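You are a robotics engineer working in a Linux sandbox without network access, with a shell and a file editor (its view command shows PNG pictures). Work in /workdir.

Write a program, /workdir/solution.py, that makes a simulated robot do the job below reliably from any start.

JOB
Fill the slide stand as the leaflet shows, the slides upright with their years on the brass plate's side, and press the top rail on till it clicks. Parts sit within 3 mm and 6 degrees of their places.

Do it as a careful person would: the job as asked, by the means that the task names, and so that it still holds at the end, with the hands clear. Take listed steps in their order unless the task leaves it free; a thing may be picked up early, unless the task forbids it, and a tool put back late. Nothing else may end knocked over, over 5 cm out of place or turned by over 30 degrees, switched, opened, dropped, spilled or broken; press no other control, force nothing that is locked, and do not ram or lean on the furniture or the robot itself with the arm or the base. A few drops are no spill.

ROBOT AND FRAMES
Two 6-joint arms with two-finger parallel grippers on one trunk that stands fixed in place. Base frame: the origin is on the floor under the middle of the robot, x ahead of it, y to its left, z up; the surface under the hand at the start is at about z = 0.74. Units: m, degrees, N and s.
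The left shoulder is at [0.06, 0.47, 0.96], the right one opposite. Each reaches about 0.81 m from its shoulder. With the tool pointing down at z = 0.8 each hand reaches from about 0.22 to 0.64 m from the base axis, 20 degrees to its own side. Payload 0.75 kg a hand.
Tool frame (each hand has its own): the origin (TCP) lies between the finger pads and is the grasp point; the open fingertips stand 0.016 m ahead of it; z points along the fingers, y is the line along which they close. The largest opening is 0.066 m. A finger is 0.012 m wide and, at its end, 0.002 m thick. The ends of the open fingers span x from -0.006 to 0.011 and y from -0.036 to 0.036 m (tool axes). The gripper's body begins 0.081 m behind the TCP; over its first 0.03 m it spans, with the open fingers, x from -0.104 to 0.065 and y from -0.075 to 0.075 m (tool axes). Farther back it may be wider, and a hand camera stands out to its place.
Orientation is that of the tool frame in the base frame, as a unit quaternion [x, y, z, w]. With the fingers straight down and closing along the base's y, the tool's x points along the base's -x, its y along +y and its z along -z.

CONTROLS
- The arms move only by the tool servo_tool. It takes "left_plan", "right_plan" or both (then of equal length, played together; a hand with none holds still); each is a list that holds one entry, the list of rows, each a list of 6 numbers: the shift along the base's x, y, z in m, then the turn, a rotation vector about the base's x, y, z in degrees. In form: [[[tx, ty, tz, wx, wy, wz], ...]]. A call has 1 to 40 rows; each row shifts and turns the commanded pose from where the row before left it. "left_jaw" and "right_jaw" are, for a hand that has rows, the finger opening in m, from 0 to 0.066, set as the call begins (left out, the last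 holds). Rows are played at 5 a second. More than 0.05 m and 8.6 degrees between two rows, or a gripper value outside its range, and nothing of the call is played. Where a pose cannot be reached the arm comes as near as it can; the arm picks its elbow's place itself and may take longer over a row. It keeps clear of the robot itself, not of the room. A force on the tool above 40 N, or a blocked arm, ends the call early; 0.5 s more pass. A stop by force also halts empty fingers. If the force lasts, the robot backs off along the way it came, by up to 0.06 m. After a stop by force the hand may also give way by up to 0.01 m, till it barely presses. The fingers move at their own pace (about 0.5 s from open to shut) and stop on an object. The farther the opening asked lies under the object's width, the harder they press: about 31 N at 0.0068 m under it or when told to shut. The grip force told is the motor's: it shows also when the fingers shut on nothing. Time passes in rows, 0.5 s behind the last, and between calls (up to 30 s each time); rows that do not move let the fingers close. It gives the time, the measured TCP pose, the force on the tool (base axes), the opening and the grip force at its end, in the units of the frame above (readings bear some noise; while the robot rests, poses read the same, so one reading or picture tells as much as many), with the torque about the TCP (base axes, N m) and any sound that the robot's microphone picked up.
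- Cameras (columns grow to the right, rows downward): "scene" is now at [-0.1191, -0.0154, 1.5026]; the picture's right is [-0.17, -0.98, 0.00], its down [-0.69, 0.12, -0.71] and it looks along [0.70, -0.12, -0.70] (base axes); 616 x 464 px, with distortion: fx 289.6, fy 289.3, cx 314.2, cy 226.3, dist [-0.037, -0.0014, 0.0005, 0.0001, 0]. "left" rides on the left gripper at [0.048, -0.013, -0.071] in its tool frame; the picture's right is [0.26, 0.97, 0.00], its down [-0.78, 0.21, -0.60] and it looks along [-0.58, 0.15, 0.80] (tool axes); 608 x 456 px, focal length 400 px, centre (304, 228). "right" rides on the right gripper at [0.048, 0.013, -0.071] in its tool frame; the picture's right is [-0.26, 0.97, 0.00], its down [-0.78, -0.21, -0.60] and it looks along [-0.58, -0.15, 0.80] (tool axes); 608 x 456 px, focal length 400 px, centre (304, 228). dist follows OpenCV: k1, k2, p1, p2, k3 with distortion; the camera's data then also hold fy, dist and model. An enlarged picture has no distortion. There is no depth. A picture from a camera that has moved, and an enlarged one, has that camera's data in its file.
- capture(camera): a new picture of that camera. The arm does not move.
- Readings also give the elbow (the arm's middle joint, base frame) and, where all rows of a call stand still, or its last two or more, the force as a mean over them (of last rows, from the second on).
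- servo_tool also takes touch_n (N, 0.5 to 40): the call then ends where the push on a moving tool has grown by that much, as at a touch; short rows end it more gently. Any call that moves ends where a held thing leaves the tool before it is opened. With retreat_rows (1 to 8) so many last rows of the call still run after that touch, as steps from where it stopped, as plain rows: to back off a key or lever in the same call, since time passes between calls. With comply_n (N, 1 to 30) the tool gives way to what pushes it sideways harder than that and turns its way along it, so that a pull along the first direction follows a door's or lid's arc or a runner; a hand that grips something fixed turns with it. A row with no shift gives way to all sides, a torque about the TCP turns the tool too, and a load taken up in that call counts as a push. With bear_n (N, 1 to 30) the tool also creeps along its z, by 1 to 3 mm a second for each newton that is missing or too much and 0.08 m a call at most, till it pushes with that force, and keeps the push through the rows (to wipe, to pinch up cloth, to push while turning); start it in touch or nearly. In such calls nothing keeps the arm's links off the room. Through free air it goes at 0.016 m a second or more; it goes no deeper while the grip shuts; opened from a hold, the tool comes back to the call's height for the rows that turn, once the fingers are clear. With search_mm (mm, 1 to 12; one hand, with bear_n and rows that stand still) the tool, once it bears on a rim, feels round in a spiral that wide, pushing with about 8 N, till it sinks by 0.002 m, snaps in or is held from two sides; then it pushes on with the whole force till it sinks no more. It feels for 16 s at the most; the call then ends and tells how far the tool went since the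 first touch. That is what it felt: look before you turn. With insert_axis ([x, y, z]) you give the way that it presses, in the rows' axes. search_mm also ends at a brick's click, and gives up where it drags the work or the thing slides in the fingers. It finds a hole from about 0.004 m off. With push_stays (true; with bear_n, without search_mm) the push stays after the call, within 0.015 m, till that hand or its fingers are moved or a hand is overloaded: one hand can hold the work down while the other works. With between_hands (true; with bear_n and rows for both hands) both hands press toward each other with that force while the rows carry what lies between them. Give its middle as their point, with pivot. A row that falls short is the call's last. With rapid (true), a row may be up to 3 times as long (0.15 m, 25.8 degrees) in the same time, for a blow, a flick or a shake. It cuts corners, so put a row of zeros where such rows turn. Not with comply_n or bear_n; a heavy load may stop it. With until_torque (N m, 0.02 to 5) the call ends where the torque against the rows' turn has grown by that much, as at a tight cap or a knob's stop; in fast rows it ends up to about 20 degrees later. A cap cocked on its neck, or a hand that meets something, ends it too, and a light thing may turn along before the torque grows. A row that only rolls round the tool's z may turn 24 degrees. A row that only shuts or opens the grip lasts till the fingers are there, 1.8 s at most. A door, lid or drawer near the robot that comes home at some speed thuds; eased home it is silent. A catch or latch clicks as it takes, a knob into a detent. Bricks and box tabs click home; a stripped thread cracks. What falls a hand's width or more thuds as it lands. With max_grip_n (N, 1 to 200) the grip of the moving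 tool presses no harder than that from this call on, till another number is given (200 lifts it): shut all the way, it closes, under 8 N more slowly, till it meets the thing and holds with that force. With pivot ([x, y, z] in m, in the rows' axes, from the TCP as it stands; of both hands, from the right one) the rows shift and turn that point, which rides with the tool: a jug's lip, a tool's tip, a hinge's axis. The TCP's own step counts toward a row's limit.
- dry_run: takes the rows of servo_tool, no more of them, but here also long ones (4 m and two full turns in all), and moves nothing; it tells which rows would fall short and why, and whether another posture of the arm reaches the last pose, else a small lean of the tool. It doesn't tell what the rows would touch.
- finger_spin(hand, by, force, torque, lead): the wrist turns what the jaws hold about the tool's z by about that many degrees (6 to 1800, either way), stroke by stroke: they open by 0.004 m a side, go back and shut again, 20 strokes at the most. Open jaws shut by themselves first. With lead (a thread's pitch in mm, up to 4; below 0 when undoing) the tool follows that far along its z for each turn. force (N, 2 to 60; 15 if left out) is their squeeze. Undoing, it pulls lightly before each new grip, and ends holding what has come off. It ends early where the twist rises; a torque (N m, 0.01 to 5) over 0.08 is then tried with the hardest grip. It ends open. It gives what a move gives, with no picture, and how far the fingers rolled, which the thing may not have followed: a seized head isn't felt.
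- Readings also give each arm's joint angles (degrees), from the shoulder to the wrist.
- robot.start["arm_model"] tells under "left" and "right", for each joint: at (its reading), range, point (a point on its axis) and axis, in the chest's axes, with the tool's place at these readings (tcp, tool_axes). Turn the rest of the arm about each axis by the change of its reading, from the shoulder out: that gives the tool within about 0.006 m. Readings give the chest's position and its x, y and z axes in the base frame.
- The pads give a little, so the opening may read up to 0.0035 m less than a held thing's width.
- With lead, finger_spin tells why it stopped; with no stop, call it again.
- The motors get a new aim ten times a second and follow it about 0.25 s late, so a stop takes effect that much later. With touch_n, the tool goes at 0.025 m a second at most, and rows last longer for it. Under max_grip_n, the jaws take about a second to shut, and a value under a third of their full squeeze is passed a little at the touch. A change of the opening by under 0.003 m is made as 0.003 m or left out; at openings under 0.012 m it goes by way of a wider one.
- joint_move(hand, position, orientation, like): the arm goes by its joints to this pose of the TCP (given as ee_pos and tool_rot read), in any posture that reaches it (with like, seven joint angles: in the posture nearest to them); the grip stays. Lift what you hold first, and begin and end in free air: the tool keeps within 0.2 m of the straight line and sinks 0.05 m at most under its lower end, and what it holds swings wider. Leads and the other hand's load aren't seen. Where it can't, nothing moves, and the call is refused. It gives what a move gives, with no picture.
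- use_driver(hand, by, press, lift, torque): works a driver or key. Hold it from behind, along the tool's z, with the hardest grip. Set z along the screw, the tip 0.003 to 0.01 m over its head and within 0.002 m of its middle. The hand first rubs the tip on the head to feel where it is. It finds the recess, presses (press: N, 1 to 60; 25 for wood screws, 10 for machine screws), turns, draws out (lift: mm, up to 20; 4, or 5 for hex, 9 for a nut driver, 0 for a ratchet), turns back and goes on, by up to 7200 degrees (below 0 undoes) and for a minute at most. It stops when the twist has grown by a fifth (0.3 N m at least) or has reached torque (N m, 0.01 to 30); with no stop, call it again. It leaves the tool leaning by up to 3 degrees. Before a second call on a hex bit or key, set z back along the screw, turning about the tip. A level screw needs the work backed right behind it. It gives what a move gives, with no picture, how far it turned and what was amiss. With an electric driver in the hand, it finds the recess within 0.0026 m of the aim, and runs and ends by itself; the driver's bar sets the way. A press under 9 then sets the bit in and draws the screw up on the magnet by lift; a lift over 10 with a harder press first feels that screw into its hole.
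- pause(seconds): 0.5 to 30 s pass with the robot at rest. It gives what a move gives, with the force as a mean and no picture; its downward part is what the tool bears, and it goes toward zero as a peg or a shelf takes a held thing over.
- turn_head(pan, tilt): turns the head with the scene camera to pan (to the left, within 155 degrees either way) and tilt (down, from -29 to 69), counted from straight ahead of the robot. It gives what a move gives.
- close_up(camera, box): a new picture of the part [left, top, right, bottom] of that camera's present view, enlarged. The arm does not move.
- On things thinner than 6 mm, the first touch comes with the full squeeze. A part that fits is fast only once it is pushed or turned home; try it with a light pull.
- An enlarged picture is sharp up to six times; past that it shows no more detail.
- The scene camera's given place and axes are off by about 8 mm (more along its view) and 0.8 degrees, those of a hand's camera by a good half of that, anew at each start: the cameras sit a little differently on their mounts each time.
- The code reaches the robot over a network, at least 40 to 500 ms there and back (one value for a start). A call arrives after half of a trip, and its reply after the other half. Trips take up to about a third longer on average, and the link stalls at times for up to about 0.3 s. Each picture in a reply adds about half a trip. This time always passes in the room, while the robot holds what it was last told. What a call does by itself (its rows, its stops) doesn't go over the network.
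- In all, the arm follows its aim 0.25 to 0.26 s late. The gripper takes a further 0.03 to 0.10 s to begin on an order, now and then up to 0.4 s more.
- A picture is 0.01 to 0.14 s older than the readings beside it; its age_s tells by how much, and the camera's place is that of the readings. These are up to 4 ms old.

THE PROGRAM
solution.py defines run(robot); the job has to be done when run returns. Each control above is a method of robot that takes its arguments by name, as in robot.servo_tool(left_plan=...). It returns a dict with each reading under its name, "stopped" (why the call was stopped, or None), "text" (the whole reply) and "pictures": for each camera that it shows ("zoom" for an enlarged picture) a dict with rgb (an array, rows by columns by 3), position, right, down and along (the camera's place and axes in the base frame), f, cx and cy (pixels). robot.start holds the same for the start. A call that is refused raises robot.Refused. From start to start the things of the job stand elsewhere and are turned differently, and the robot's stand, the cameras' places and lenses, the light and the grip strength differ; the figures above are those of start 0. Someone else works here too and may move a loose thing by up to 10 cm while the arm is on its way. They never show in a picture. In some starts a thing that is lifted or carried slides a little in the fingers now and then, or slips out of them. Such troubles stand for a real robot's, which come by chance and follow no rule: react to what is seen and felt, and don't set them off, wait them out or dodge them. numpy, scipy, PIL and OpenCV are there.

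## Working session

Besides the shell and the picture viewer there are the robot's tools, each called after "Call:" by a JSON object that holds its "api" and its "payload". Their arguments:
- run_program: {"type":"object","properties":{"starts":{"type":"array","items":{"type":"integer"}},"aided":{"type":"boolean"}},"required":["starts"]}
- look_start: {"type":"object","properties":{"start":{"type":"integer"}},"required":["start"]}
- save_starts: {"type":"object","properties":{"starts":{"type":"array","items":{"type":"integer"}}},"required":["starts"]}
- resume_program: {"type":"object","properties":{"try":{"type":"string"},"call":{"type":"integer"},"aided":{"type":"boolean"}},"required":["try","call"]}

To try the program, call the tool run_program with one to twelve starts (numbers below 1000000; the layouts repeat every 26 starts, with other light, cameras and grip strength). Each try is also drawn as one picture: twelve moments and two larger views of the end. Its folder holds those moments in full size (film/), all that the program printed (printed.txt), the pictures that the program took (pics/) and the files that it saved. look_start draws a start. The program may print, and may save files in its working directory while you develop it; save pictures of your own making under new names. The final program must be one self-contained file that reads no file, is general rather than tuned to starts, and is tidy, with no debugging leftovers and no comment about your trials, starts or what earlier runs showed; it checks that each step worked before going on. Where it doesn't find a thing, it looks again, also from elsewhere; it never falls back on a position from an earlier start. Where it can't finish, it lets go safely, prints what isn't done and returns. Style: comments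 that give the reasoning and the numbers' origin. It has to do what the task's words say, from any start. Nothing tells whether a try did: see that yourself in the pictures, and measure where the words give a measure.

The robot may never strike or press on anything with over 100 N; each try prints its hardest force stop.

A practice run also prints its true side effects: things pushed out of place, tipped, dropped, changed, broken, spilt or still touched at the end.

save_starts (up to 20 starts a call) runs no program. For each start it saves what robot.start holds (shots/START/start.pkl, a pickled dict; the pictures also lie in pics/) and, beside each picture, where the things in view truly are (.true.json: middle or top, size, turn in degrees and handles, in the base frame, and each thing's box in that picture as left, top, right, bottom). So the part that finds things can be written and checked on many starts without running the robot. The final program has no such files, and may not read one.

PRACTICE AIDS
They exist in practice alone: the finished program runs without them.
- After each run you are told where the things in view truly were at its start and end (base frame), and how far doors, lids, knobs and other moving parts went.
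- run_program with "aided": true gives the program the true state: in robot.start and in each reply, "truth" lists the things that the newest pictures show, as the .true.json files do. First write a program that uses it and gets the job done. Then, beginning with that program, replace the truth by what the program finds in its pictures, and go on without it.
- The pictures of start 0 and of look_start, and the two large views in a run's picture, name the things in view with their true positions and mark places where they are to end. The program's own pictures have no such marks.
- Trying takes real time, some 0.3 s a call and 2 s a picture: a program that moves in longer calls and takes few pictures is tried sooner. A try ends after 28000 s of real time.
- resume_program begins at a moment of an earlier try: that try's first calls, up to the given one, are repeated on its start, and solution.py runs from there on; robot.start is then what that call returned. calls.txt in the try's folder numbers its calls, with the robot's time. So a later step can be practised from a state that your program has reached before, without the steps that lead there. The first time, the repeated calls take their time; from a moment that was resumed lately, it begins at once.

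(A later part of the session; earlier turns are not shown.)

View /workdir/pics/s.png

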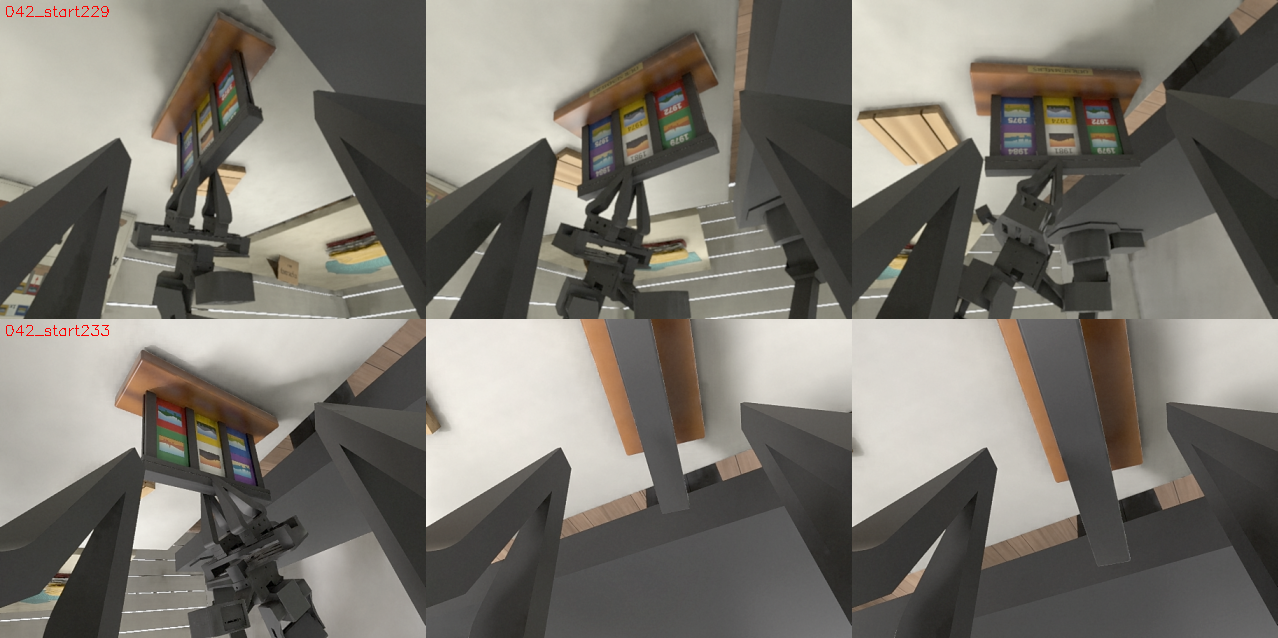

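```bash
cd /workdir; ls runs/042_start235/pics | grep png | head -32 | tr '\n' ' '; sed -n 46,60p runs/042_start235/calls.txt; cat dev/pics.py
```

```text
000_left.png 000_right.png 000_scene.png 004_left.png 005_right.png 007_scene.png 008_zoom.png 009_zoom.png 010_zoom.png 011_zoom.png 012_zoom.png 015_left.png 018_left.png 040_zoom.png 041_zoom.png 042_zoom.png 043_zoom.png 044_zoom.png 047_right.png 049_right.png 057_zoom.png 058_zoom.png 059_zoom.png 061_zoom.png 062_zoom.png 065_left.png 067_left.png 078_zoom.png 079_zoom.png 080_zoom.png 081_zoom.png 082_zoom.png 46 75.3 s servo_tool
47 75.5 s close_up
48 75.8 s close_up
49 76.9 s close_up
50 77.7 s close_up
51 79.5 s close_up
52 86.1 s servo_tool
53 86.2 s capture
54 88.9 s servo_tool
55 89.0 s capture
56 90.7 s servo_tool
57 92.1 s servo_tool
58 99.0 s servo_tool
59 100.0 s servo_tool
60 101.4 s servo_tool
"""pics.py RUN_startN ids [c=4] [s=0.6] -> pics/s.png"""
import sys,glob,cv2,numpy as np
o=dict(a.split('=') for a in sys.argv[2:] if '=' in a); c=int(o.get('c',4)); s=float(o.get('s',.6))
def tile(n):
    f=glob.glob(f'/workdir/runs/{sys.argv[1]}/pics/{int(n):03d}_*.png')[0]
    im=cv2.resize((255*(cv2.imread(f)/255.)**(1/1.3)).astype(np.uint8)[:456,:608],None,fx=s,fy=s,interpolation=cv2.INTER_AREA); cv2.putText(im,f.split('/')[-1][:-4],(2,12),0,0.45,(0,0,255),1); return im
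ims=[tile(a) for a in sys.argv[2:] if '=' not in a]
while len(ims)%c: ims.append(0*ims[0])
cv2.imwrite('/workdir/pics/s.png',np.vstack([np.hstack(ims[i:i+c]) for i in range(0,len(ims),c)]))
```

```bash
cd /workdir; python3 dev/pics.py 042_start235 8 40 47 49 57 65 67 78 c=4 s=0.6
```

```text
(no output)
```

View /workdir/pics/s.png

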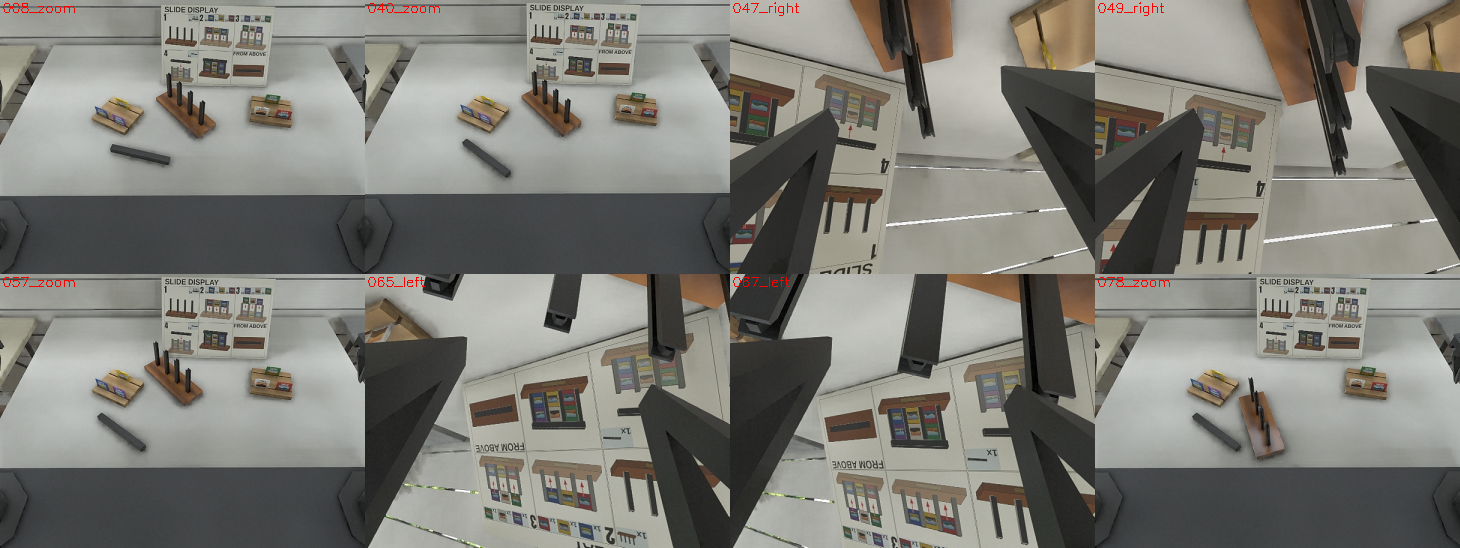

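Call:
{"api": "run_program", "payload": {"starts": [237,238,239,240,241,242,243,244,245,246,247,248]}}

```text
start 237: the program ran to its end; ended at 490 s after 258 calls; force stops 0; side effects: none; picture: runs/043_start237/film.png
truly, at the start (base frame, m): slide stand middle [0.356, -0.142, 0.806], turned 109.0 degrees; red framed slide middle [0.565, -0.216, 0.773], turned -98.0 degrees; yellow framed slide middle [0.555, 0.317, 0.773], turned -71.0 degrees; blue framed slide middle [0.477, 0.329, 0.773], turned -71.0 degrees; green framed slide middle [0.64, -0.188, 0.773], turned -98.0 degrees; white framed slide middle [0.576, -0.14, 0.773], turned -98.0 degrees; purple framed slide middle [0.502, 0.257, 0.773], turned -71.0 degrees; top rail middle [0.374, 0.203, 0.749], turned -97.0 degrees; slide holder middle [0.522, 0.305, 0.749], turned -71.0 degrees; slide holder middle [0.605, -0.183, 0.749], turned -98.0 degrees
truly, at the end (base frame, m): slide stand middle [0.287, -0.158, 0.806], turned 106.0 degrees; red framed slide middle [0.303, -0.214, 0.787], turned 106.0 degrees; yellow framed slide middle [0.287, -0.158, 0.787], turned 106.0 degrees; blue framed slide middle [0.271, -0.102, 0.787], turned 106.0 degrees; green framed slide middle [0.303, -0.215, 0.837], turned 106.0 degrees; white framed slide middle [0.287, -0.158, 0.837], turned 106.0 degrees; purple framed slide middle [0.27, -0.101, 0.837], turned 106.0 degrees; top rail middle [0.287, -0.158, 0.875], turned 106.0 degrees; slide holder middle [0.525, 0.306, 0.749], turned -70.0 degrees
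Setback: the stand is not where it was.
The stand is filled and the rail has clicked on.

start 238: the program ran to its end; ended at 440 s after 254 calls; force stops 0; side effects: none; picture: runs/043_start238/film.png
truly, at the start (base frame, m): slide stand middle [0.553, 0.075, 0.806], turned -93.0 degrees; red framed slide middle [0.541, -0.193, 0.773], turned -90.0 degrees; yellow framed slide middle [0.631, 0.322, 0.773], turned -86.0 degrees; blue framed slide middle [0.558, 0.354, 0.773], turned -86.0 degrees; green framed slide middle [0.611, -0.155, 0.773], turned -90.0 degrees; white framed slide middle [0.541, -0.117, 0.773], turned -90.0 degrees; purple framed slide middle [0.564, 0.279, 0.773], turned -86.0 degrees; top rail middle [0.398, 0.179, 0.749], turned 142.0 degrees; slide holder middle [0.576, -0.155, 0.749], turned -90.0 degrees; slide holder middle [0.596, 0.319, 0.749], turned -86.0 degrees
truly, at the end (base frame, m): slide stand middle [0.554, 0.082, 0.806], turned -90.0 degrees; red framed slide middle [0.555, 0.142, 0.787], turned -90.0 degrees; yellow framed slide middle [0.554, 0.083, 0.787], turned -90.0 degrees; blue framed slide middle [0.554, 0.024, 0.787], turned -90.0 degrees; green framed slide middle [0.555, 0.142, 0.837], turned -90.0 degrees; white framed slide middle [0.555, 0.083, 0.837], turned -90.0 degrees; purple framed slide middle [0.554, 0.024, 0.837], turned -90.0 degrees; top rail middle [0.554, 0.082, 0.875], turned 90.0 degrees
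The stand is filled and the rail has clicked on.

start 239: the program ran to its end; ended at 465 s after 264 calls; force stops 0; side effects: none; picture: runs/043_start239/film.png
truly, at the start (base frame, m): slide stand middle [0.549, -0.02, 0.806], turned 46.0 degrees; red framed slide middle [0.47, -0.307, 0.773], turned -104.0 degrees; yellow framed slide middle [0.613, 0.254, 0.773], turned -58.0 degrees; blue framed slide middle [0.534, 0.249, 0.773], turned -58.0 degrees; green framed slide middle [0.547, -0.287, 0.773], turned -104.0 degrees; white framed slide middle [0.489, -0.233, 0.773], turned -104.0 degrees; purple framed slide middle [0.574, 0.185, 0.773], turned -58.0 degrees; top rail middle [0.383, 0.199, 0.749], turned 103.0 degrees; slide holder middle [0.584, 0.236, 0.749], turned -58.0 degrees; slide holder middle [0.513, -0.278, 0.749], turned -104.0 degrees
truly, at the end (base frame, m): slide stand middle [0.543, -0.011, 0.806], turned 42.0 degrees; red framed slide middle [0.499, -0.05, 0.787], turned 42.0 degrees; yellow framed slide middle [0.543, -0.011, 0.787], turned 42.0 degrees; blue framed slide middle [0.587, 0.028, 0.787], turned 42.0 degrees; green framed slide middle [0.499, -0.05, 0.837], turned 42.0 degrees; white framed slide middle [0.542, -0.012, 0.837], turned 42.0 degrees; purple framed slide middle [0.587, 0.028, 0.837], turned 42.0 degrees; top rail middle [0.543, -0.011, 0.875], turned 42.0 degrees; slide holder middle [0.514, -0.279, 0.749], turned -104.0 degrees
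The stand is filled and the rail has clicked on.

start 240: the program ran to its end; ended at 552 s after 256 calls; force stops 0; side effects: none; picture: runs/043_start240/film.png
truly, at the start (base frame, m): slide stand middle [0.576, 0.091, 0.806], turned -68.0 degrees; red framed slide middle [0.471, -0.197, 0.773], turned -126.0 degrees; yellow framed slide middle [0.564, 0.328, 0.773], turned -115.0 degrees; blue framed slide middle [0.517, 0.392, 0.773], turned -115.0 degrees; green framed slide middle [0.55, -0.208, 0.773], turned -126.0 degrees; white framed slide middle [0.516, -0.136, 0.773], turned -126.0 degrees; purple framed slide middle [0.485, 0.323, 0.773], turned -115.0 degrees; top rail middle [0.314, 0.004, 0.749], turned 84.0 degrees; slide holder middle [0.522, -0.187, 0.749], turned -126.0 degrees; slide holder middle [0.532, 0.342, 0.749], turned -115.0 degrees
truly, at the end (base frame, m): slide stand middle [0.581, 0.102, 0.806], turned -64.0 degrees; red framed slide middle [0.556, 0.155, 0.787], turned -65.0 degrees; yellow framed slide middle [0.581, 0.102, 0.787], turned -64.0 degrees; blue framed slide middle [0.607, 0.049, 0.787], turned -64.0 degrees; green framed slide middle [0.556, 0.155, 0.837], turned -64.0 degrees; white framed slide middle [0.581, 0.102, 0.837], turned -64.0 degrees; purple framed slide middle [0.607, 0.049, 0.837], turned -64.0 degrees; top rail middle [0.581, 0.102, 0.875], turned 116.0 degrees; slide holder middle [0.531, 0.343, 0.749], turned -115.0 degrees
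Setback: the rail is not where it was.
The stand is filled and the rail has clicked on.

start 241: the program ran to its end; ended at 516 s after 305 calls; force stops 0; side effects: none; picture: runs/043_start241/film.png
truly, at the start (base frame, m): slide stand middle [0.576, 0.053, 0.806], turned -107.0 degrees; red framed slide middle [0.456, -0.248, 0.773], turned -59.0 degrees; yellow framed slide middle [0.575, 0.318, 0.773], turned -112.0 degrees; blue framed slide middle [0.525, 0.38, 0.773], turned -112.0 degrees; green framed slide middle [0.497, -0.18, 0.773], turned -59.0 degrees; white framed slide middle [0.417, -0.183, 0.773], turned -59.0 degrees; purple framed slide middle [0.496, 0.309, 0.773], turned -112.0 degrees; top rail middle [0.391, 0.167, 0.749], turned 114.0 degrees; slide holder middle [0.543, 0.332, 0.749], turned -112.0 degrees; slide holder middle [0.467, -0.198, 0.749], turned -59.0 degrees
truly, at the end (base frame, m): slide stand middle [0.577, 0.065, 0.806], turned -93.0 degrees; red framed slide middle [0.579, 0.123, 0.787], turned -93.0 degrees; yellow framed slide middle [0.577, 0.064, 0.787], turned -92.0 degrees; blue framed slide middle [0.574, 0.006, 0.787], turned -93.0 degrees; green framed slide middle [0.579, 0.124, 0.837], turned -92.0 degrees; white framed slide middle [0.577, 0.066, 0.837], turned -93.0 degrees; purple framed slide middle [0.574, 0.006, 0.837], turned -93.0 degrees; top rail middle [0.577, 0.065, 0.875], turned -93.0 degrees; slide holder middle [0.542, 0.332, 0.749], turned -112.0 degrees; slide holder middle [0.465, -0.198, 0.749], turned -60.0 degrees
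The stand is filled and the rail has clicked on.

start 242: the program ran to its end; ended at 570 s after 288 calls; force stops 0; side effects: none; picture: runs/043_start242/film.png
truly, at the start (base frame, m): slide stand middle [0.575, 0.033, 0.806], turned 87.0 degrees; red framed slide middle [0.476, -0.296, 0.773], turned -112.0 degrees; yellow framed slide middle [0.569, 0.28, 0.773], turned -84.0 degrees; blue framed slide middle [0.496, 0.311, 0.773], turned -84.0 degrees; green framed slide middle [0.555, -0.287, 0.773], turned -112.0 degrees; white framed slide middle [0.505, -0.226, 0.773], turned -112.0 degrees; purple framed slide middle [0.503, 0.235, 0.773], turned -84.0 degrees; top rail middle [0.363, -0.028, 0.749], turned -51.0 degrees; slide holder middle [0.523, -0.274, 0.749], turned -112.0 degrees; slide holder middle [0.534, 0.277, 0.749], turned -84.0 degrees
truly, at the end (base frame, m): slide stand middle [0.568, 0.022, 0.806], turned 80.0 degrees; red framed slide middle [0.557, -0.037, 0.787], turned 81.0 degrees; yellow framed slide middle [0.567, 0.021, 0.787], turned 81.0 degrees; blue framed slide middle [0.577, 0.08, 0.787], turned 80.0 degrees; green framed slide middle [0.557, -0.036, 0.837], turned 80.0 degrees; white framed slide middle [0.567, 0.021, 0.837], turned 80.0 degrees; purple framed slide middle [0.578, 0.08, 0.837], turned 80.0 degrees; top rail middle [0.568, 0.022, 0.875], turned -100.0 degrees; slide holder middle [0.523, -0.274, 0.749], turned -112.0 degrees; slide holder middle [0.532, 0.277, 0.749], turned -85.0 degrees
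Setback: the rail is not where it was.
The stand is filled and the rail has clicked on.

start 243: the program ran to its end; ended at 658 s after 327 calls; force stops 0; side effects: none; picture: runs/043_start243/film.png
truly, at the start (base frame, m): slide stand middle [0.565, -0.099, 0.806], turned 85.0 degrees; red framed slide middle [0.395, -0.276, 0.773], turned -90.0 degrees; yellow framed slide middle [0.562, 0.174, 0.773], turned -88.0 degrees; blue framed slide middle [0.491, 0.209, 0.773], turned -88.0 degrees; green framed slide middle [0.465, -0.238, 0.773], turned -90.0 degrees; white framed slide middle [0.394, -0.2, 0.773], turned -90.0 degrees; purple framed slide middle [0.494, 0.133, 0.773], turned -88.0 degrees; top rail middle [0.398, 0.108, 0.749], turned 90.0 degrees; slide holder middle [0.43, -0.238, 0.749], turned -90.0 degrees; slide holder middle [0.528, 0.172, 0.749], turned -88.0 degrees
truly, at the end (base frame, m): slide stand middle [0.58, -0.08, 0.806], turned 102.0 degrees; red framed slide middle [0.592, -0.137, 0.787], turned 102.0 degrees; yellow framed slide middle [0.58, -0.079, 0.787], turned 102.0 degrees; blue framed slide middle [0.568, -0.022, 0.787], turned 102.0 degrees; green framed slide middle [0.592, -0.138, 0.837], turned 102.0 degrees; white framed slide middle [0.58, -0.079, 0.837], turned 102.0 degrees; purple framed slide middle [0.568, -0.022, 0.837], turned 102.0 degrees; top rail middle [0.58, -0.08, 0.875], turned 102.0 degrees; slide holder middle [0.429, -0.238, 0.749], turned -90.0 degrees
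Setback: the stand is not where it was.
The stand is filled and the rail has clicked on.

start 244: the program ran to its end; ended at 557 s after 295 calls; force stops 0; side effects: none; picture: runs/043_start244/film.png
truly, at the start (base frame, m): slide stand middle [0.381, -0.19, 0.806], turned 83.0 degrees; red framed slide middle [0.484, -0.312, 0.773], turned -90.0 degrees; yellow framed slide middle [0.557, 0.28, 0.773], turned -53.0 degrees; blue framed slide middle [0.478, 0.268, 0.773], turned -53.0 degrees; green framed slide middle [0.554, -0.274, 0.773], turned -90.0 degrees; white framed slide middle [0.484, -0.236, 0.773], turned -90.0 degrees; purple framed slide middle [0.524, 0.208, 0.773], turned -53.0 degrees; top rail middle [0.63, -0.221, 0.749], turned -75.0 degrees; slide holder middle [0.529, 0.259, 0.749], turned -53.0 degrees; slide holder middle [0.519, -0.274, 0.749], turned -90.0 degrees
truly, at the end (base frame, m): slide stand middle [0.368, -0.188, 0.806], turned 84.0 degrees; red framed slide middle [0.362, -0.246, 0.787], turned 85.0 degrees; yellow framed slide middle [0.368, -0.187, 0.787], turned 84.0 degrees; blue framed slide middle [0.374, -0.13, 0.787], turned 84.0 degrees; green framed slide middle [0.362, -0.246, 0.837], turned 84.0 degrees; white framed slide middle [0.368, -0.187, 0.837], turned 84.0 degrees; purple framed slide middle [0.373, -0.129, 0.837], turned 84.0 degrees; top rail middle [0.368, -0.188, 0.875], turned 84.0 degrees; slide holder middle [0.518, -0.274, 0.749], turned -90.0 degrees; slide holder middle [0.529, 0.259, 0.749], turned -53.0 degrees
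Setback: the stand is not where it was.
Setback: the grip on the rail failed.
The stand is filled and the rail has clicked on.

start 245: the program ran to its end; ended at 481 s after 267 calls; force stops 0; side effects: none; picture: runs/043_start245/film.png
truly, at the start (base frame, m): slide stand middle [0.523, 0.033, 0.806], turned -89.0 degrees; red framed slide middle [0.488, -0.258, 0.773], turned -61.0 degrees; yellow framed slide middle [0.589, 0.281, 0.773], turned -116.0 degrees; blue framed slide middle [0.542, 0.346, 0.773], turned -116.0 degrees; green framed slide middle [0.531, -0.191, 0.773], turned -61.0 degrees; white framed slide middle [0.451, -0.191, 0.773], turned -61.0 degrees; purple framed slide middle [0.509, 0.277, 0.773], turned -116.0 degrees; top rail middle [0.349, 0.089, 0.749], turned 13.0 degrees; slide holder middle [0.5, -0.208, 0.749], turned -61.0 degrees; slide holder middle [0.557, 0.296, 0.749], turned -116.0 degrees
truly, at the end (base frame, m): slide stand middle [0.522, 0.04, 0.806], turned -90.0 degrees; red framed slide middle [0.522, 0.099, 0.787], turned -90.0 degrees; yellow framed slide middle [0.522, 0.041, 0.787], turned -90.0 degrees; blue framed slide middle [0.522, -0.019, 0.787], turned -90.0 degrees; green framed slide middle [0.522, 0.099, 0.837], turned -90.0 degrees; white framed slide middle [0.522, 0.04, 0.837], turned -90.0 degrees; purple framed slide middle [0.522, -0.019, 0.837], turned -90.0 degrees; top rail middle [0.522, 0.04, 0.875], turned 90.0 degrees; slide holder middle [0.556, 0.297, 0.749], turned -115.0 degrees; slide holder middle [0.5, -0.208, 0.749], turned -61.0 degrees
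The stand is filled and the rail has clicked on.

start 246: the program ran to its end; ended at 432 s after 208 calls; force stops 0; side effects: none; picture: runs/043_start246/film.png
truly, at the start (base frame, m): slide stand middle [0.379, 0.036, 0.806], turned 85.0 degrees; red framed slide middle [0.584, -0.28, 0.773], turned -71.0 degrees; yellow framed slide middle [0.597, 0.213, 0.773], turned -120.0 degrees; blue framed slide middle [0.556, 0.281, 0.773], turned -120.0 degrees; green framed slide middle [0.638, -0.221, 0.773], turned -71.0 degrees; white framed slide middle [0.56, -0.208, 0.773], turned -71.0 degrees; purple framed slide middle [0.518, 0.215, 0.773], turned -120.0 degrees; top rail middle [0.553, -0.026, 0.749], turned 75.0 degrees; slide holder middle [0.567, 0.23, 0.749], turned -120.0 degrees; slide holder middle [0.605, -0.232, 0.749], turned -71.0 degrees
truly, at the end (base frame, m): slide stand middle [0.381, 0.029, 0.806], turned 81.0 degrees; red framed slide middle [0.371, -0.029, 0.787], turned 81.0 degrees; yellow framed slide middle [0.382, 0.029, 0.787], turned 81.0 degrees; blue framed slide middle [0.392, 0.088, 0.787], turned 81.0 degrees; green framed slide middle [0.371, -0.03, 0.837], turned 81.0 degrees; white framed slide middle [0.381, 0.029, 0.837], turned 80.0 degrees; purple framed slide middle [0.391, 0.087, 0.837], turned 81.0 degrees; top rail middle [0.381, 0.029, 0.875], turned 80.0 degrees
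The stand is filled and the rail has clicked on.

start 247: the program ran to its end; ended at 529 s after 227 calls; force stops 0; side effects: none; picture: runs/043_start247/film.png
truly, at the start (base frame, m): slide stand middle [0.481, 0.009, 0.806], turned -39.0 degrees; red framed slide middle [0.375, -0.268, 0.773], turned -114.0 degrees; yellow framed slide middle [0.631, 0.272, 0.773], turned -93.0 degrees; blue framed slide middle [0.563, 0.314, 0.773], turned -93.0 degrees; green framed slide middle [0.454, -0.262, 0.773], turned -114.0 degrees; white framed slide middle [0.406, -0.199, 0.773], turned -114.0 degrees; purple framed slide middle [0.559, 0.238, 0.773], turned -93.0 degrees; top rail middle [0.407, 0.279, 0.749], turned 93.0 degrees; slide holder middle [0.422, -0.248, 0.749], turned -114.0 degrees; slide holder middle [0.596, 0.274, 0.749], turned -93.0 degrees
truly, at the end (base frame, m): slide stand middle [0.485, 0.019, 0.806], turned -37.0 degrees; red framed slide middle [0.438, 0.055, 0.787], turned -37.0 degrees; yellow framed slide middle [0.485, 0.019, 0.787], turned -37.0 degrees; blue framed slide middle [0.533, -0.017, 0.787], turned -37.0 degrees; green framed slide middle [0.438, 0.055, 0.837], turned -37.0 degrees; white framed slide middle [0.485, 0.019, 0.837], turned -37.0 degrees; purple framed slide middle [0.533, -0.016, 0.837], turned -37.0 degrees; top rail middle [0.485, 0.019, 0.875], turned 143.0 degrees; slide holder middle [0.422, -0.248, 0.749], turned -114.0 degrees
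The stand is filled and the rail has clicked on.

start 248: the program ran to its end; ended at 576 s after 293 calls; force stops 0; side effects: none; picture: runs/043_start248/film.png
truly, at the start (base frame, m): slide stand middle [0.584, -0.13, 0.806], turned 34.0 degrees; red framed slide middle [0.502, -0.378, 0.773], turned -123.0 degrees; yellow framed slide middle [0.493, 0.098, 0.773], turned -72.0 degrees; blue framed slide middle [0.415, 0.112, 0.773], turned -72.0 degrees; green framed slide middle [0.582, -0.384, 0.773], turned -123.0 degrees; white framed slide middle [0.544, -0.314, 0.773], turned -123.0 degrees; purple framed slide middle [0.439, 0.04, 0.773], turned -72.0 degrees; top rail middle [0.374, -0.222, 0.749], turned -86.0 degrees; slide holder middle [0.46, 0.087, 0.749], turned -72.0 degrees; slide holder middle [0.553, -0.365, 0.749], turned -123.0 degrees
truly, at the end (base frame, m): slide stand middle [0.496, -0.105, 0.806], turned 40.0 degrees; red framed slide middle [0.451, -0.143, 0.787], turned 40.0 degrees; yellow framed slide middle [0.496, -0.105, 0.787], turned 39.0 degrees; blue framed slide middle [0.541, -0.067, 0.787], turned 40.0 degrees; green framed slide middle [0.45, -0.143, 0.837], turned 40.0 degrees; white framed slide middle [0.496, -0.105, 0.837], turned 40.0 degrees; purple framed slide middle [0.541, -0.067, 0.837], turned 40.0 degrees; top rail middle [0.496, -0.105, 0.875], turned 40.0 degrees; slide holder middle [0.553, -0.365, 0.749], turned -123.0 degrees
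Setback: the stand is not where it was.
The stand is filled and the rail has clicked on.
```

```bash
cd /workdir; for s in 237 248 244 243; do echo $s; ls runs/043_start$s/pics | grep png | head -44 | sed 's/.png//' | tr '\n' ' '; echo; done
```

```text
237
000_left 000_right 000_scene 004_left 005_right 007_scene 008_zoom 009_zoom 010_zoom 011_zoom 012_zoom 015_right 017_right 023_zoom 024_zoom 025_zoom 026_zoom 027_zoom 030_right 032_right 043_zoom 044_zoom 045_zoom 046_zoom 047_zoom 050_right 052_right 060_right 062_right 065_right 070_right 074_left 076_left 083_left 087_left 092_left 094_left 099_left 102_left 104_left 110_left 115_left 119_left 121_left 
248
000_left 000_right 000_scene 004_left 005_right 007_scene 008_zoom 009_zoom 010_zoom 011_zoom 012_zoom 016_right 019_right 041_zoom 042_zoom 043_zoom 044_zoom 045_zoom 048_right 050_right 056_zoom 057_zoom 058_zoom 059_zoom 060_zoom 063_right 065_right 076_zoom 077_zoom 078_zoom 079_zoom 080_zoom 083_right 085_right 096_zoom 097_zoom 098_zoom 099_zoom 100_zoom 103_right 105_right 112_right 115_right 118_right 
244
000_left 000_right 000_scene 004_left 005_right 007_scene 008_zoom 009_zoom 010_zoom 011_zoom 012_zoom 016_right 018_right 029_zoom 030_zoom 031_zoom 032_zoom 033_zoom 036_right 038_right 044_zoom 045_zoom 046_zoom 047_zoom 048_zoom 051_right 053_right 064_zoom 065_zoom 066_zoom 067_zoom 068_zoom 071_right 073_right 079_right 082_right 084_right 089_right 093_left 095_left 101_left 105_left 107_left 112_left 
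243
000_left 000_right 000_scene 004_left 005_right 007_scene 008_zoom 009_zoom 010_zoom 011_zoom 012_zoom 016_left 018_left 040_zoom 041_zoom 042_zoom 043_zoom 044_zoom 047_right 050_right 060_zoom 061_zoom 062_zoom 063_zoom 064_zoom 068_right 073_right 078_zoom 079_zoom 080_zoom 081_zoom 082_zoom 085_left 087_left 107_zoom 108_zoom 109_zoom 111_zoom 112_zoom 115_right 117_right 127_zoom 128_zoom 129_zoom 
```

```bash
cd /workdir; python3 dev/pics.py 043_start237 8 15 17 23 c=4 s=0.55; cp pics/s.png pics/a.png; python3 dev/pics.py 043_start248 41 48 50 56 c=4 s=0.55; cp pics/s.png pics/b.png;  python3 dev/pics.py 043_start244 29 36 38 44 c=4 s=0.55; cp pics/s.png pics/c.png; python3 dev/pics.py 043_start243 60 68 73 78 c=4 s=0.55; python3 -c "
import cv2,numpy as np
cv2.imwrite('pics/s.png',np.vstack([cv2.imread('pics/%s.png'%n) for n in 'abcs']))"
```

```text
(no output)
```

View /workdir/pics/s.png

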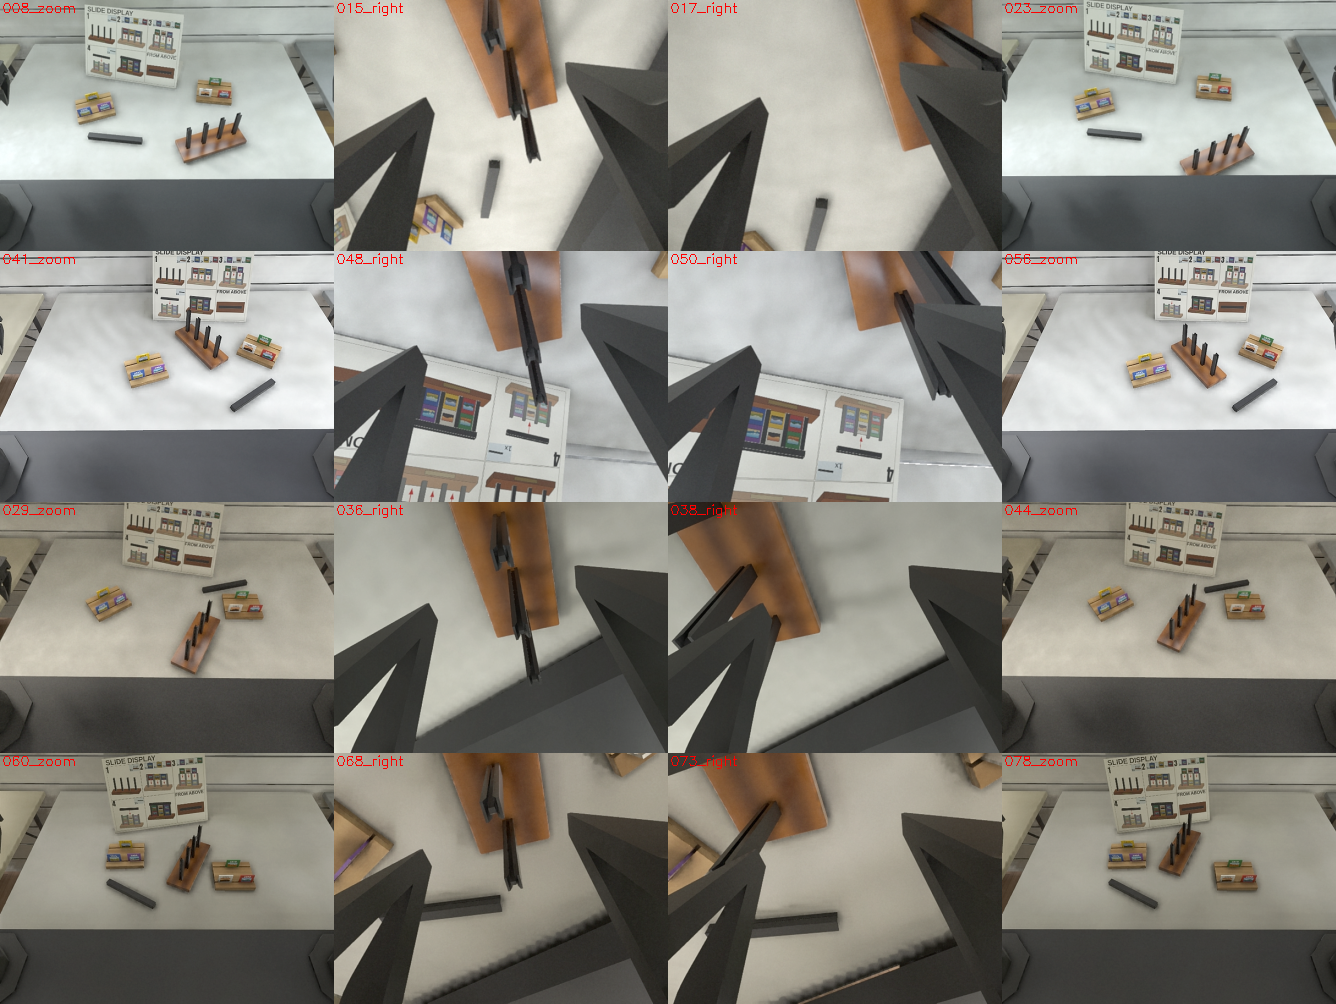

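Call:
{"api": "run_program", "payload": {"starts": [249,250,251,252,253,254,255,256,257,258,259,260]}}

```text
start 249: the program ran to its end; ended at 426 s after 234 calls; force stops 0; side effects: none; picture: runs/044_start249/film.png
truly, at the start (base frame, m): slide stand middle [0.529, -0.017, 0.806], turned 32.0 degrees; red framed slide middle [0.55, -0.347, 0.773], turned -85.0 degrees; yellow framed slide middle [0.54, 0.22, 0.773], turned -120.0 degrees; blue framed slide middle [0.499, 0.288, 0.773], turned -120.0 degrees; green framed slide middle [0.617, -0.303, 0.773], turned -85.0 degrees; white framed slide middle [0.544, -0.271, 0.773], turned -85.0 degrees; purple framed slide middle [0.46, 0.222, 0.773], turned -120.0 degrees; top rail middle [0.44, -0.251, 0.749], turned -67.0 degrees; slide holder middle [0.582, -0.306, 0.749], turned -85.0 degrees; slide holder middle [0.51, 0.238, 0.749], turned -120.0 degrees
truly, at the end (base frame, m): slide stand middle [0.524, -0.014, 0.806], turned 34.0 degrees; red framed slide middle [0.475, -0.047, 0.787], turned 34.0 degrees; yellow framed slide middle [0.524, -0.014, 0.787], turned 34.0 degrees; blue framed slide middle [0.573, 0.019, 0.787], turned 34.0 degrees; green framed slide middle [0.476, -0.046, 0.837], turned 34.0 degrees; white framed slide middle [0.524, -0.014, 0.837], turned 34.0 degrees; purple framed slide middle [0.573, 0.018, 0.837], turned 34.0 degrees; top rail middle [0.524, -0.014, 0.875], turned -146.0 degrees; slide holder middle [0.509, 0.238, 0.749], turned -120.0 degrees
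The stand is filled and the rail has clicked on.

start 250: the program ran to its end; ended at 471 s after 259 calls; force stops 0; side effects: none; picture: runs/044_start250/film.png
truly, at the start (base frame, m): slide stand middle [0.359, 0.105, 0.806], turned 105.0 degrees; red framed slide middle [0.488, -0.324, 0.773], turned -76.0 degrees; yellow framed slide middle [0.643, 0.16, 0.773], turned -115.0 degrees; blue framed slide middle [0.595, 0.223, 0.773], turned -115.0 degrees; green framed slide middle [0.546, -0.271, 0.773], turned -76.0 degrees; white framed slide middle [0.469, -0.251, 0.773], turned -76.0 degrees; purple framed slide middle [0.563, 0.154, 0.773], turned -115.0 degrees; top rail middle [0.552, -0.09, 0.749], turned 17.0 degrees; slide holder middle [0.611, 0.174, 0.749], turned -115.0 degrees; slide holder middle [0.513, -0.279, 0.749], turned -76.0 degrees
truly, at the end (base frame, m): slide stand middle [0.356, 0.109, 0.806], turned 105.0 degrees; red framed slide middle [0.371, 0.052, 0.787], turned 105.0 degrees; yellow framed slide middle [0.356, 0.11, 0.787], turned 105.0 degrees; blue framed slide middle [0.341, 0.165, 0.787], turned 105.0 degrees; green framed slide middle [0.371, 0.053, 0.837], turned 105.0 degrees; white framed slide middle [0.356, 0.109, 0.837], turned 105.0 degrees; purple framed slide middle [0.341, 0.166, 0.837], turned 105.0 degrees; top rail middle [0.356, 0.109, 0.875], turned 105.0 degrees; slide holder middle [0.512, -0.279, 0.749], turned -76.0 degrees
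The stand is filled and the rail has clicked on.

start 251: the program ran to its end; ended at 532 s after 285 calls; force stops 0; side effects: none; picture: runs/044_start251/film.png
truly, at the start (base frame, m): slide stand middle [0.579, -0.148, 0.806], turned -105.0 degrees; red framed slide middle [0.488, -0.426, 0.773], turned -105.0 degrees; yellow framed slide middle [0.421, 0.119, 0.773], turned -118.0 degrees; blue framed slide middle [0.377, 0.185, 0.773], turned -118.0 degrees; green framed slide middle [0.565, -0.407, 0.773], turned -105.0 degrees; white framed slide middle [0.507, -0.353, 0.773], turned -105.0 degrees; purple framed slide middle [0.342, 0.118, 0.773], turned -118.0 degrees; top rail middle [0.358, -0.239, 0.749], turned -5.0 degrees; slide holder middle [0.39, 0.135, 0.749], turned -118.0 degrees; slide holder middle [0.532, -0.398, 0.749], turned -105.0 degrees
truly, at the end (base frame, m): slide stand middle [0.558, -0.138, 0.806], turned -103.0 degrees; red framed slide middle [0.571, -0.081, 0.787], turned -103.0 degrees; yellow framed slide middle [0.558, -0.137, 0.787], turned -103.0 degrees; blue framed slide middle [0.544, -0.195, 0.787], turned -103.0 degrees; green framed slide middle [0.571, -0.081, 0.837], turned -103.0 degrees; white framed slide middle [0.558, -0.138, 0.837], turned -103.0 degrees; purple framed slide middle [0.544, -0.195, 0.837], turned -103.0 degrees; top rail middle [0.558, -0.138, 0.875], turned 77.0 degrees; slide holder middle [0.53, -0.398, 0.749], turned -105.0 degrees; slide holder middle [0.391, 0.135, 0.749], turned -118.0 degrees
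The stand is filled and the rail has clicked on.

start 252: the program ran to its end; ended at 848 s after 370 calls; force stops 0; side effects: none; picture: runs/044_start252/film.png
truly, at the start (base frame, m): slide stand middle [0.518, -0.074, 0.806], turned 57.0 degrees; red framed slide middle [0.469, -0.356, 0.773], turned -112.0 degrees; yellow framed slide middle [0.623, 0.18, 0.773], turned -110.0 degrees; blue framed slide middle [0.57, 0.239, 0.773], turned -110.0 degrees; green framed slide middle [0.548, -0.347, 0.773], turned -112.0 degrees; white framed slide middle [0.497, -0.286, 0.773], turned -112.0 degrees; purple framed slide middle [0.545, 0.168, 0.773], turned -110.0 degrees; top rail middle [0.364, -0.029, 0.749], turned 103.0 degrees
truly, at the end (base frame, m): slide stand middle [0.368, -0.079, 0.806], turned 164.0 degrees; yellow framed slide middle [0.369, -0.079, 0.787], turned 164.0 degrees; blue framed slide middle [0.312, -0.063, 0.787], turned 164.0 degrees; green framed slide middle [0.426, -0.096, 0.837], turned 164.0 degrees; white framed slide middle [0.369, -0.079, 0.837], turned 164.0 degrees; purple framed slide middle [0.311, -0.062, 0.837], turned 164.0 degrees; top rail middle [0.318, -0.177, 0.763], turned 53.0 degrees; slide holder middle [0.514, -0.333, 0.749], turned -112.0 degrees
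Setback: the rail slipped out of the fingers.
Setback: the rail slipped out of the fingers.
Setback: the rail cannot be slid to where it is needed.
Setback: the rail cannot be slid to where it is needed.
Setback: the rail cannot be slid to where it is needed.
Setback: the rail cannot be slid to where it is needed.
Setback: the rail cannot be slid to where it is needed.
Setback: the rail cannot be slid to where it is needed.
Setback: the rail cannot be slid to where it is needed.
Setback: the rail cannot be slid to where it is needed.
Setback: the rail cannot be slid to where it is needed.
Setback: the rail cannot be slid to where it is needed.
Setback: the stand cannot be slid back.
Setback: the stand cannot be slid back.
Setback: the stand cannot be slid back.
Setback: the stand cannot be slid back.
Not done: the rail is not on; the stand is not back where it stood.

start 253: the program ran to its end; ended at 437 s after 246 calls; force stops 0; side effects: none; picture: runs/044_start253/film.png
truly, at the start (base frame, m): slide stand middle [0.533, -0.106, 0.806], turned -79.0 degrees; red framed slide middle [0.394, -0.36, 0.773], turned -113.0 degrees; yellow framed slide middle [0.645, 0.189, 0.773], turned -69.0 degrees; blue framed slide middle [0.566, 0.199, 0.773], turned -69.0 degrees; green framed slide middle [0.473, -0.353, 0.773], turned -113.0 degrees; white framed slide middle [0.423, -0.291, 0.773], turned -113.0 degrees; purple framed slide middle [0.593, 0.128, 0.773], turned -69.0 degrees; top rail middle [0.385, -0.135, 0.749], turned 72.0 degrees; slide holder middle [0.441, -0.339, 0.749], turned -113.0 degrees; folded yellow t-shirt middle [0.433, 1.002, 0.791], turned -90.0 degrees; folded white t-shirt middle [0.44, 1.002, 0.771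], turned -89.0 degrees; folded red t-shirt middle [0.427, 1.007, 0.75], turned -91.0 degrees
truly, at the end (base frame, m): slide stand middle [0.524, -0.106, 0.806], turned -81.0 degrees; red framed slide middle [0.515, -0.047, 0.787], turned -81.0 degrees; yellow framed slide middle [0.524, -0.106, 0.787], turned -81.0 degrees; blue framed slide middle [0.533, -0.164, 0.787], turned -81.0 degrees; green framed slide middle [0.515, -0.048, 0.837], turned -81.0 degrees; white framed slide middle [0.524, -0.106, 0.837], turned -81.0 degrees; purple framed slide middle [0.533, -0.164, 0.837], turned -81.0 degrees; top rail middle [0.524, -0.106, 0.875], turned 99.0 degrees; slide holder middle [0.44, -0.339, 0.749], turned -114.0 degrees
The stand is filled and the rail has clicked on.

start 254: the program ran to its end; ended at 480 s after 272 calls; force stops 0; side effects: none; picture: runs/044_start254/film.png
truly, at the start (base frame, m): slide stand middle [0.539, -0.001, 0.806], turned -78.0 degrees; red framed slide middle [0.549, -0.31, 0.773], turned -89.0 degrees; yellow framed slide middle [0.576, 0.278, 0.773], turned -70.0 degrees; blue framed slide middle [0.497, 0.29, 0.773], turned -70.0 degrees; green framed slide middle [0.618, -0.271, 0.773], turned -89.0 degrees; white framed slide middle [0.547, -0.234, 0.773], turned -89.0 degrees; purple framed slide middle [0.522, 0.218, 0.773], turned -70.0 degrees; top rail middle [0.419, -0.142, 0.749], turned -102.0 degrees; slide holder middle [0.543, 0.266, 0.749], turned -70.0 degrees; slide holder middle [0.583, -0.271, 0.749], turned -89.0 degrees
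truly, at the end (base frame, m): slide stand middle [0.527, 0.001, 0.806], turned -67.0 degrees; red framed slide middle [0.504, 0.055, 0.787], turned -67.0 degrees; yellow framed slide middle [0.527, 0.001, 0.787], turned -66.0 degrees; blue framed slide middle [0.551, -0.054, 0.787], turned -67.0 degrees; green framed slide middle [0.503, 0.055, 0.837], turned -67.0 degrees; white framed slide middle [0.528, 0.001, 0.837], turned -67.0 degrees; purple framed slide middle [0.55, -0.053, 0.837], turned -67.0 degrees; top rail middle [0.527, 0.001, 0.875], turned -67.0 degrees; slide holder middle [0.54, 0.265, 0.749], turned -70.0 degrees
The stand is filled and the rail has clicked on.

start 255: the program ran to its end; ended at 474 s after 268 calls; force stops 0; side effects: none; picture: runs/044_start255/film.png
truly, at the start (base frame, m): slide stand middle [0.401, -0.015, 0.806], turned -7.0 degrees; red framed slide middle [0.514, -0.287, 0.773], turned -125.0 degrees; yellow framed slide middle [0.546, 0.248, 0.773], turned -63.0 degrees; blue framed slide middle [0.466, 0.251, 0.773], turned -63.0 degrees; green framed slide middle [0.593, -0.296, 0.773], turned -125.0 degrees; white framed slide middle [0.557, -0.225, 0.773], turned -125.0 degrees; purple framed slide middle [0.5, 0.183, 0.773], turned -63.0 degrees; top rail middle [0.601, 0.012, 0.749], turned 106.0 degrees; slide holder middle [0.514, 0.232, 0.749], turned -63.0 degrees; slide holder middle [0.564, -0.276, 0.749], turned -125.0 degrees
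truly, at the end (base frame, m): slide stand middle [0.406, -0.011, 0.806], turned -7.0 degrees; top rail middle [0.406, -0.011, 0.875], turned -8.0 degrees; slide holder middle [0.513, 0.232, 0.749], turned -63.0 degrees
The stand is filled and the rail has clicked on.

start 256: the program ran to its end; ended at 507 s after 299 calls; force stops 0; side effects: none; picture: runs/044_start256/film.png
truly, at the start (base frame, m): slide stand middle [0.565, -0.107, 0.806], turned -61.0 degrees; red framed slide middle [0.539, -0.403, 0.773], turned -106.0 degrees; yellow framed slide middle [0.602, 0.221, 0.773], turned -85.0 degrees; blue framed slide middle [0.529, 0.253, 0.773], turned -85.0 degrees; green framed slide middle [0.616, -0.386, 0.773], turned -106.0 degrees; white framed slide middle [0.56, -0.33, 0.773], turned -106.0 degrees; purple framed slide middle [0.535, 0.177, 0.773], turned -85.0 degrees; top rail middle [0.36, -0.088, 0.749], turned 115.0 degrees; slide holder middle [0.583, -0.376, 0.749], turned -106.0 degrees; slide holder middle [0.567, 0.218, 0.749], turned -85.0 degrees
truly, at the end (base frame, m): slide stand middle [0.54, -0.121, 0.806], turned -68.0 degrees; red framed slide middle [0.518, -0.066, 0.787], turned -68.0 degrees; yellow framed slide middle [0.54, -0.121, 0.787], turned -67.0 degrees; blue framed slide middle [0.562, -0.175, 0.787], turned -68.0 degrees; green framed slide middle [0.517, -0.066, 0.837], turned -68.0 degrees; white framed slide middle [0.54, -0.121, 0.837], turned -68.0 degrees; purple framed slide middle [0.562, -0.175, 0.837], turned -68.0 degrees; top rail middle [0.54, -0.121, 0.875], turned -68.0 degrees; slide holder middle [0.583, -0.376, 0.749], turned -106.0 degrees
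Setback: the stand is not where it was.
The stand is filled and the rail has clicked on.

start 257: the program ran to its end; ended at 612 s after 268 calls; force stops 0; side effects: none; picture: runs/044_start257/film.png
truly, at the start (base frame, m): slide stand middle [0.427, -0.034, 0.806], turned -74.0 degrees; red framed slide middle [0.488, -0.377, 0.773], turned -67.0 degrees; yellow framed slide middle [0.482, 0.198, 0.773], turned -126.0 degrees; blue framed slide middle [0.448, 0.27, 0.773], turned -126.0 degrees; green framed slide middle [0.538, -0.314, 0.773], turned -67.0 degrees; white framed slide middle [0.459, -0.306, 0.773], turned -67.0 degrees; purple framed slide middle [0.403, 0.208, 0.773], turned -126.0 degrees; top rail middle [0.673, -0.304, 0.749], turned 85.0 degrees; slide holder middle [0.454, 0.218, 0.749], turned -126.0 degrees; slide holder middle [0.506, -0.328, 0.749], turned -67.0 degrees
truly, at the end (base frame, m): slide stand middle [0.432, -0.036, 0.806], turned -72.0 degrees; red framed slide middle [0.414, 0.019, 0.787], turned -72.0 degrees; yellow framed slide middle [0.432, -0.037, 0.787], turned -73.0 degrees; blue framed slide middle [0.449, -0.092, 0.787], turned -72.0 degrees; green framed slide middle [0.414, 0.02, 0.837], turned -72.0 degrees; white framed slide middle [0.431, -0.036, 0.837], turned -73.0 degrees; purple framed slide middle [0.45, -0.092, 0.837], turned -72.0 degrees; top rail middle [0.432, -0.036, 0.875], turned 107.0 degrees; slide holder middle [0.505, -0.328, 0.749], turned -67.0 degrees; slide holder middle [0.451, 0.22, 0.749], turned -126.0 degrees
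The stand is filled and the rail has clicked on.

start 258: the program ran to its end; ended at 471 s after 251 calls; force stops 0; side effects: none; picture: runs/044_start258/film.png
truly, at the start (base frame, m): slide stand middle [0.491, 0.012, 0.806], turned -73.0 degrees; red framed slide middle [0.582, -0.295, 0.773], turned -95.0 degrees; yellow framed slide middle [0.614, 0.265, 0.773], turned -100.0 degrees; blue framed slide middle [0.552, 0.315, 0.773], turned -100.0 degrees; green framed slide middle [0.655, -0.262, 0.773], turned -95.0 degrees; white framed slide middle [0.588, -0.219, 0.773], turned -95.0 degrees; purple framed slide middle [0.538, 0.24, 0.773], turned -100.0 degrees; top rail middle [0.292, -0.002, 0.749], turned 81.0 degrees; slide holder middle [0.58, 0.272, 0.749], turned -100.0 degrees
truly, at the end (base frame, m): slide stand middle [0.493, 0.019, 0.806], turned -69.0 degrees; red framed slide middle [0.472, 0.074, 0.787], turned -69.0 degrees; yellow framed slide middle [0.493, 0.02, 0.787], turned -69.0 degrees; blue framed slide middle [0.513, -0.036, 0.787], turned -69.0 degrees; green framed slide middle [0.471, 0.075, 0.837], turned -69.0 degrees; white framed slide middle [0.493, 0.019, 0.837], turned -69.0 degrees; purple framed slide middle [0.514, -0.036, 0.837], turned -69.0 degrees; top rail middle [0.493, 0.019, 0.875], turned 111.0 degrees
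Setback: the rail is not where it was.
The stand is filled and the rail has clicked on.

start 259: the program ran to its end; ended at 582 s after 262 calls; force stops 0; side effects: none; picture: runs/044_start259/film.png
truly, at the start (base frame, m): slide stand middle [0.42, -0.088, 0.806], turned -175.0 degrees; red framed slide middle [0.473, -0.273, 0.773], turned -111.0 degrees; yellow framed slide middle [0.479, 0.222, 0.773], turned -110.0 degrees; blue framed slide middle [0.426, 0.281, 0.773], turned -110.0 degrees; green framed slide middle [0.552, -0.262, 0.773], turned -111.0 degrees; white framed slide middle [0.5, -0.202, 0.773], turned -111.0 degrees; purple framed slide middle [0.4, 0.21, 0.773], turned -110.0 degrees; top rail middle [0.406, 0.04, 0.749], turned -157.0 degrees; slide holder middle [0.52, -0.25, 0.749], turned -111.0 degrees; slide holder middle [0.446, 0.234, 0.749], turned -110.0 degrees
truly, at the end (base frame, m): slide stand middle [0.415, -0.075, 0.806], turned -174.0 degrees; red framed slide middle [0.473, -0.068, 0.787], turned -174.0 degrees; yellow framed slide middle [0.414, -0.074, 0.787], turned -174.0 degrees; blue framed slide middle [0.356, -0.081, 0.787], turned -174.0 degrees; purple framed slide middle [0.356, -0.081, 0.837], turned -174.0 degrees; top rail middle [0.415, -0.075, 0.875], turned 6.0 degrees; slide holder middle [0.446, 0.234, 0.749], turned -109.0 degrees; slide holder middle [0.519, -0.25, 0.749], turned -111.0 degrees
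Setback: the rail is not where it was.
The stand is filled and the rail has clicked on.

start 260: the program ran to its end; ended at 627 s after 292 calls; force stops 0; side effects: none; picture: runs/044_start260/film.png
truly, at the start (base frame, m): slide stand middle [0.588, -0.123, 0.806], turned -40.0 degrees; red framed slide middle [0.524, -0.38, 0.773], turned -111.0 degrees; yellow framed slide middle [0.466, 0.135, 0.773], turned -123.0 degrees; blue framed slide middle [0.428, 0.205, 0.773], turned -123.0 degrees; green framed slide middle [0.603, -0.37, 0.773], turned -111.0 degrees; white framed slide middle [0.552, -0.309, 0.773], turned -111.0 degrees; purple framed slide middle [0.387, 0.141, 0.773], turned -123.0 degrees; top rail middle [0.351, -0.113, 0.749], turned 37.0 degrees; slide holder middle [0.437, 0.154, 0.749], turned -123.0 degrees; slide holder middle [0.571, -0.357, 0.749], turned -111.0 degrees
truly, at the end (base frame, m): slide stand middle [0.571, -0.135, 0.806], turned -44.0 degrees; red framed slide middle [0.528, -0.094, 0.787], turned -44.0 degrees; yellow framed slide middle [0.571, -0.136, 0.787], turned -44.0 degrees; blue framed slide middle [0.614, -0.177, 0.787], turned -44.0 degrees; green framed slide middle [0.528, -0.094, 0.837], turned -44.0 degrees; white framed slide middle [0.571, -0.135, 0.837], turned -44.0 degrees; purple framed slide middle [0.613, -0.177, 0.837], turned -44.0 degrees; top rail middle [0.571, -0.135, 0.875], turned 136.0 degrees; slide holder middle [0.571, -0.357, 0.749], turned -111.0 degrees; slide holder middle [0.434, 0.156, 0.749], turned -123.0 degrees
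The stand is filled and the rail has clicked on.
```

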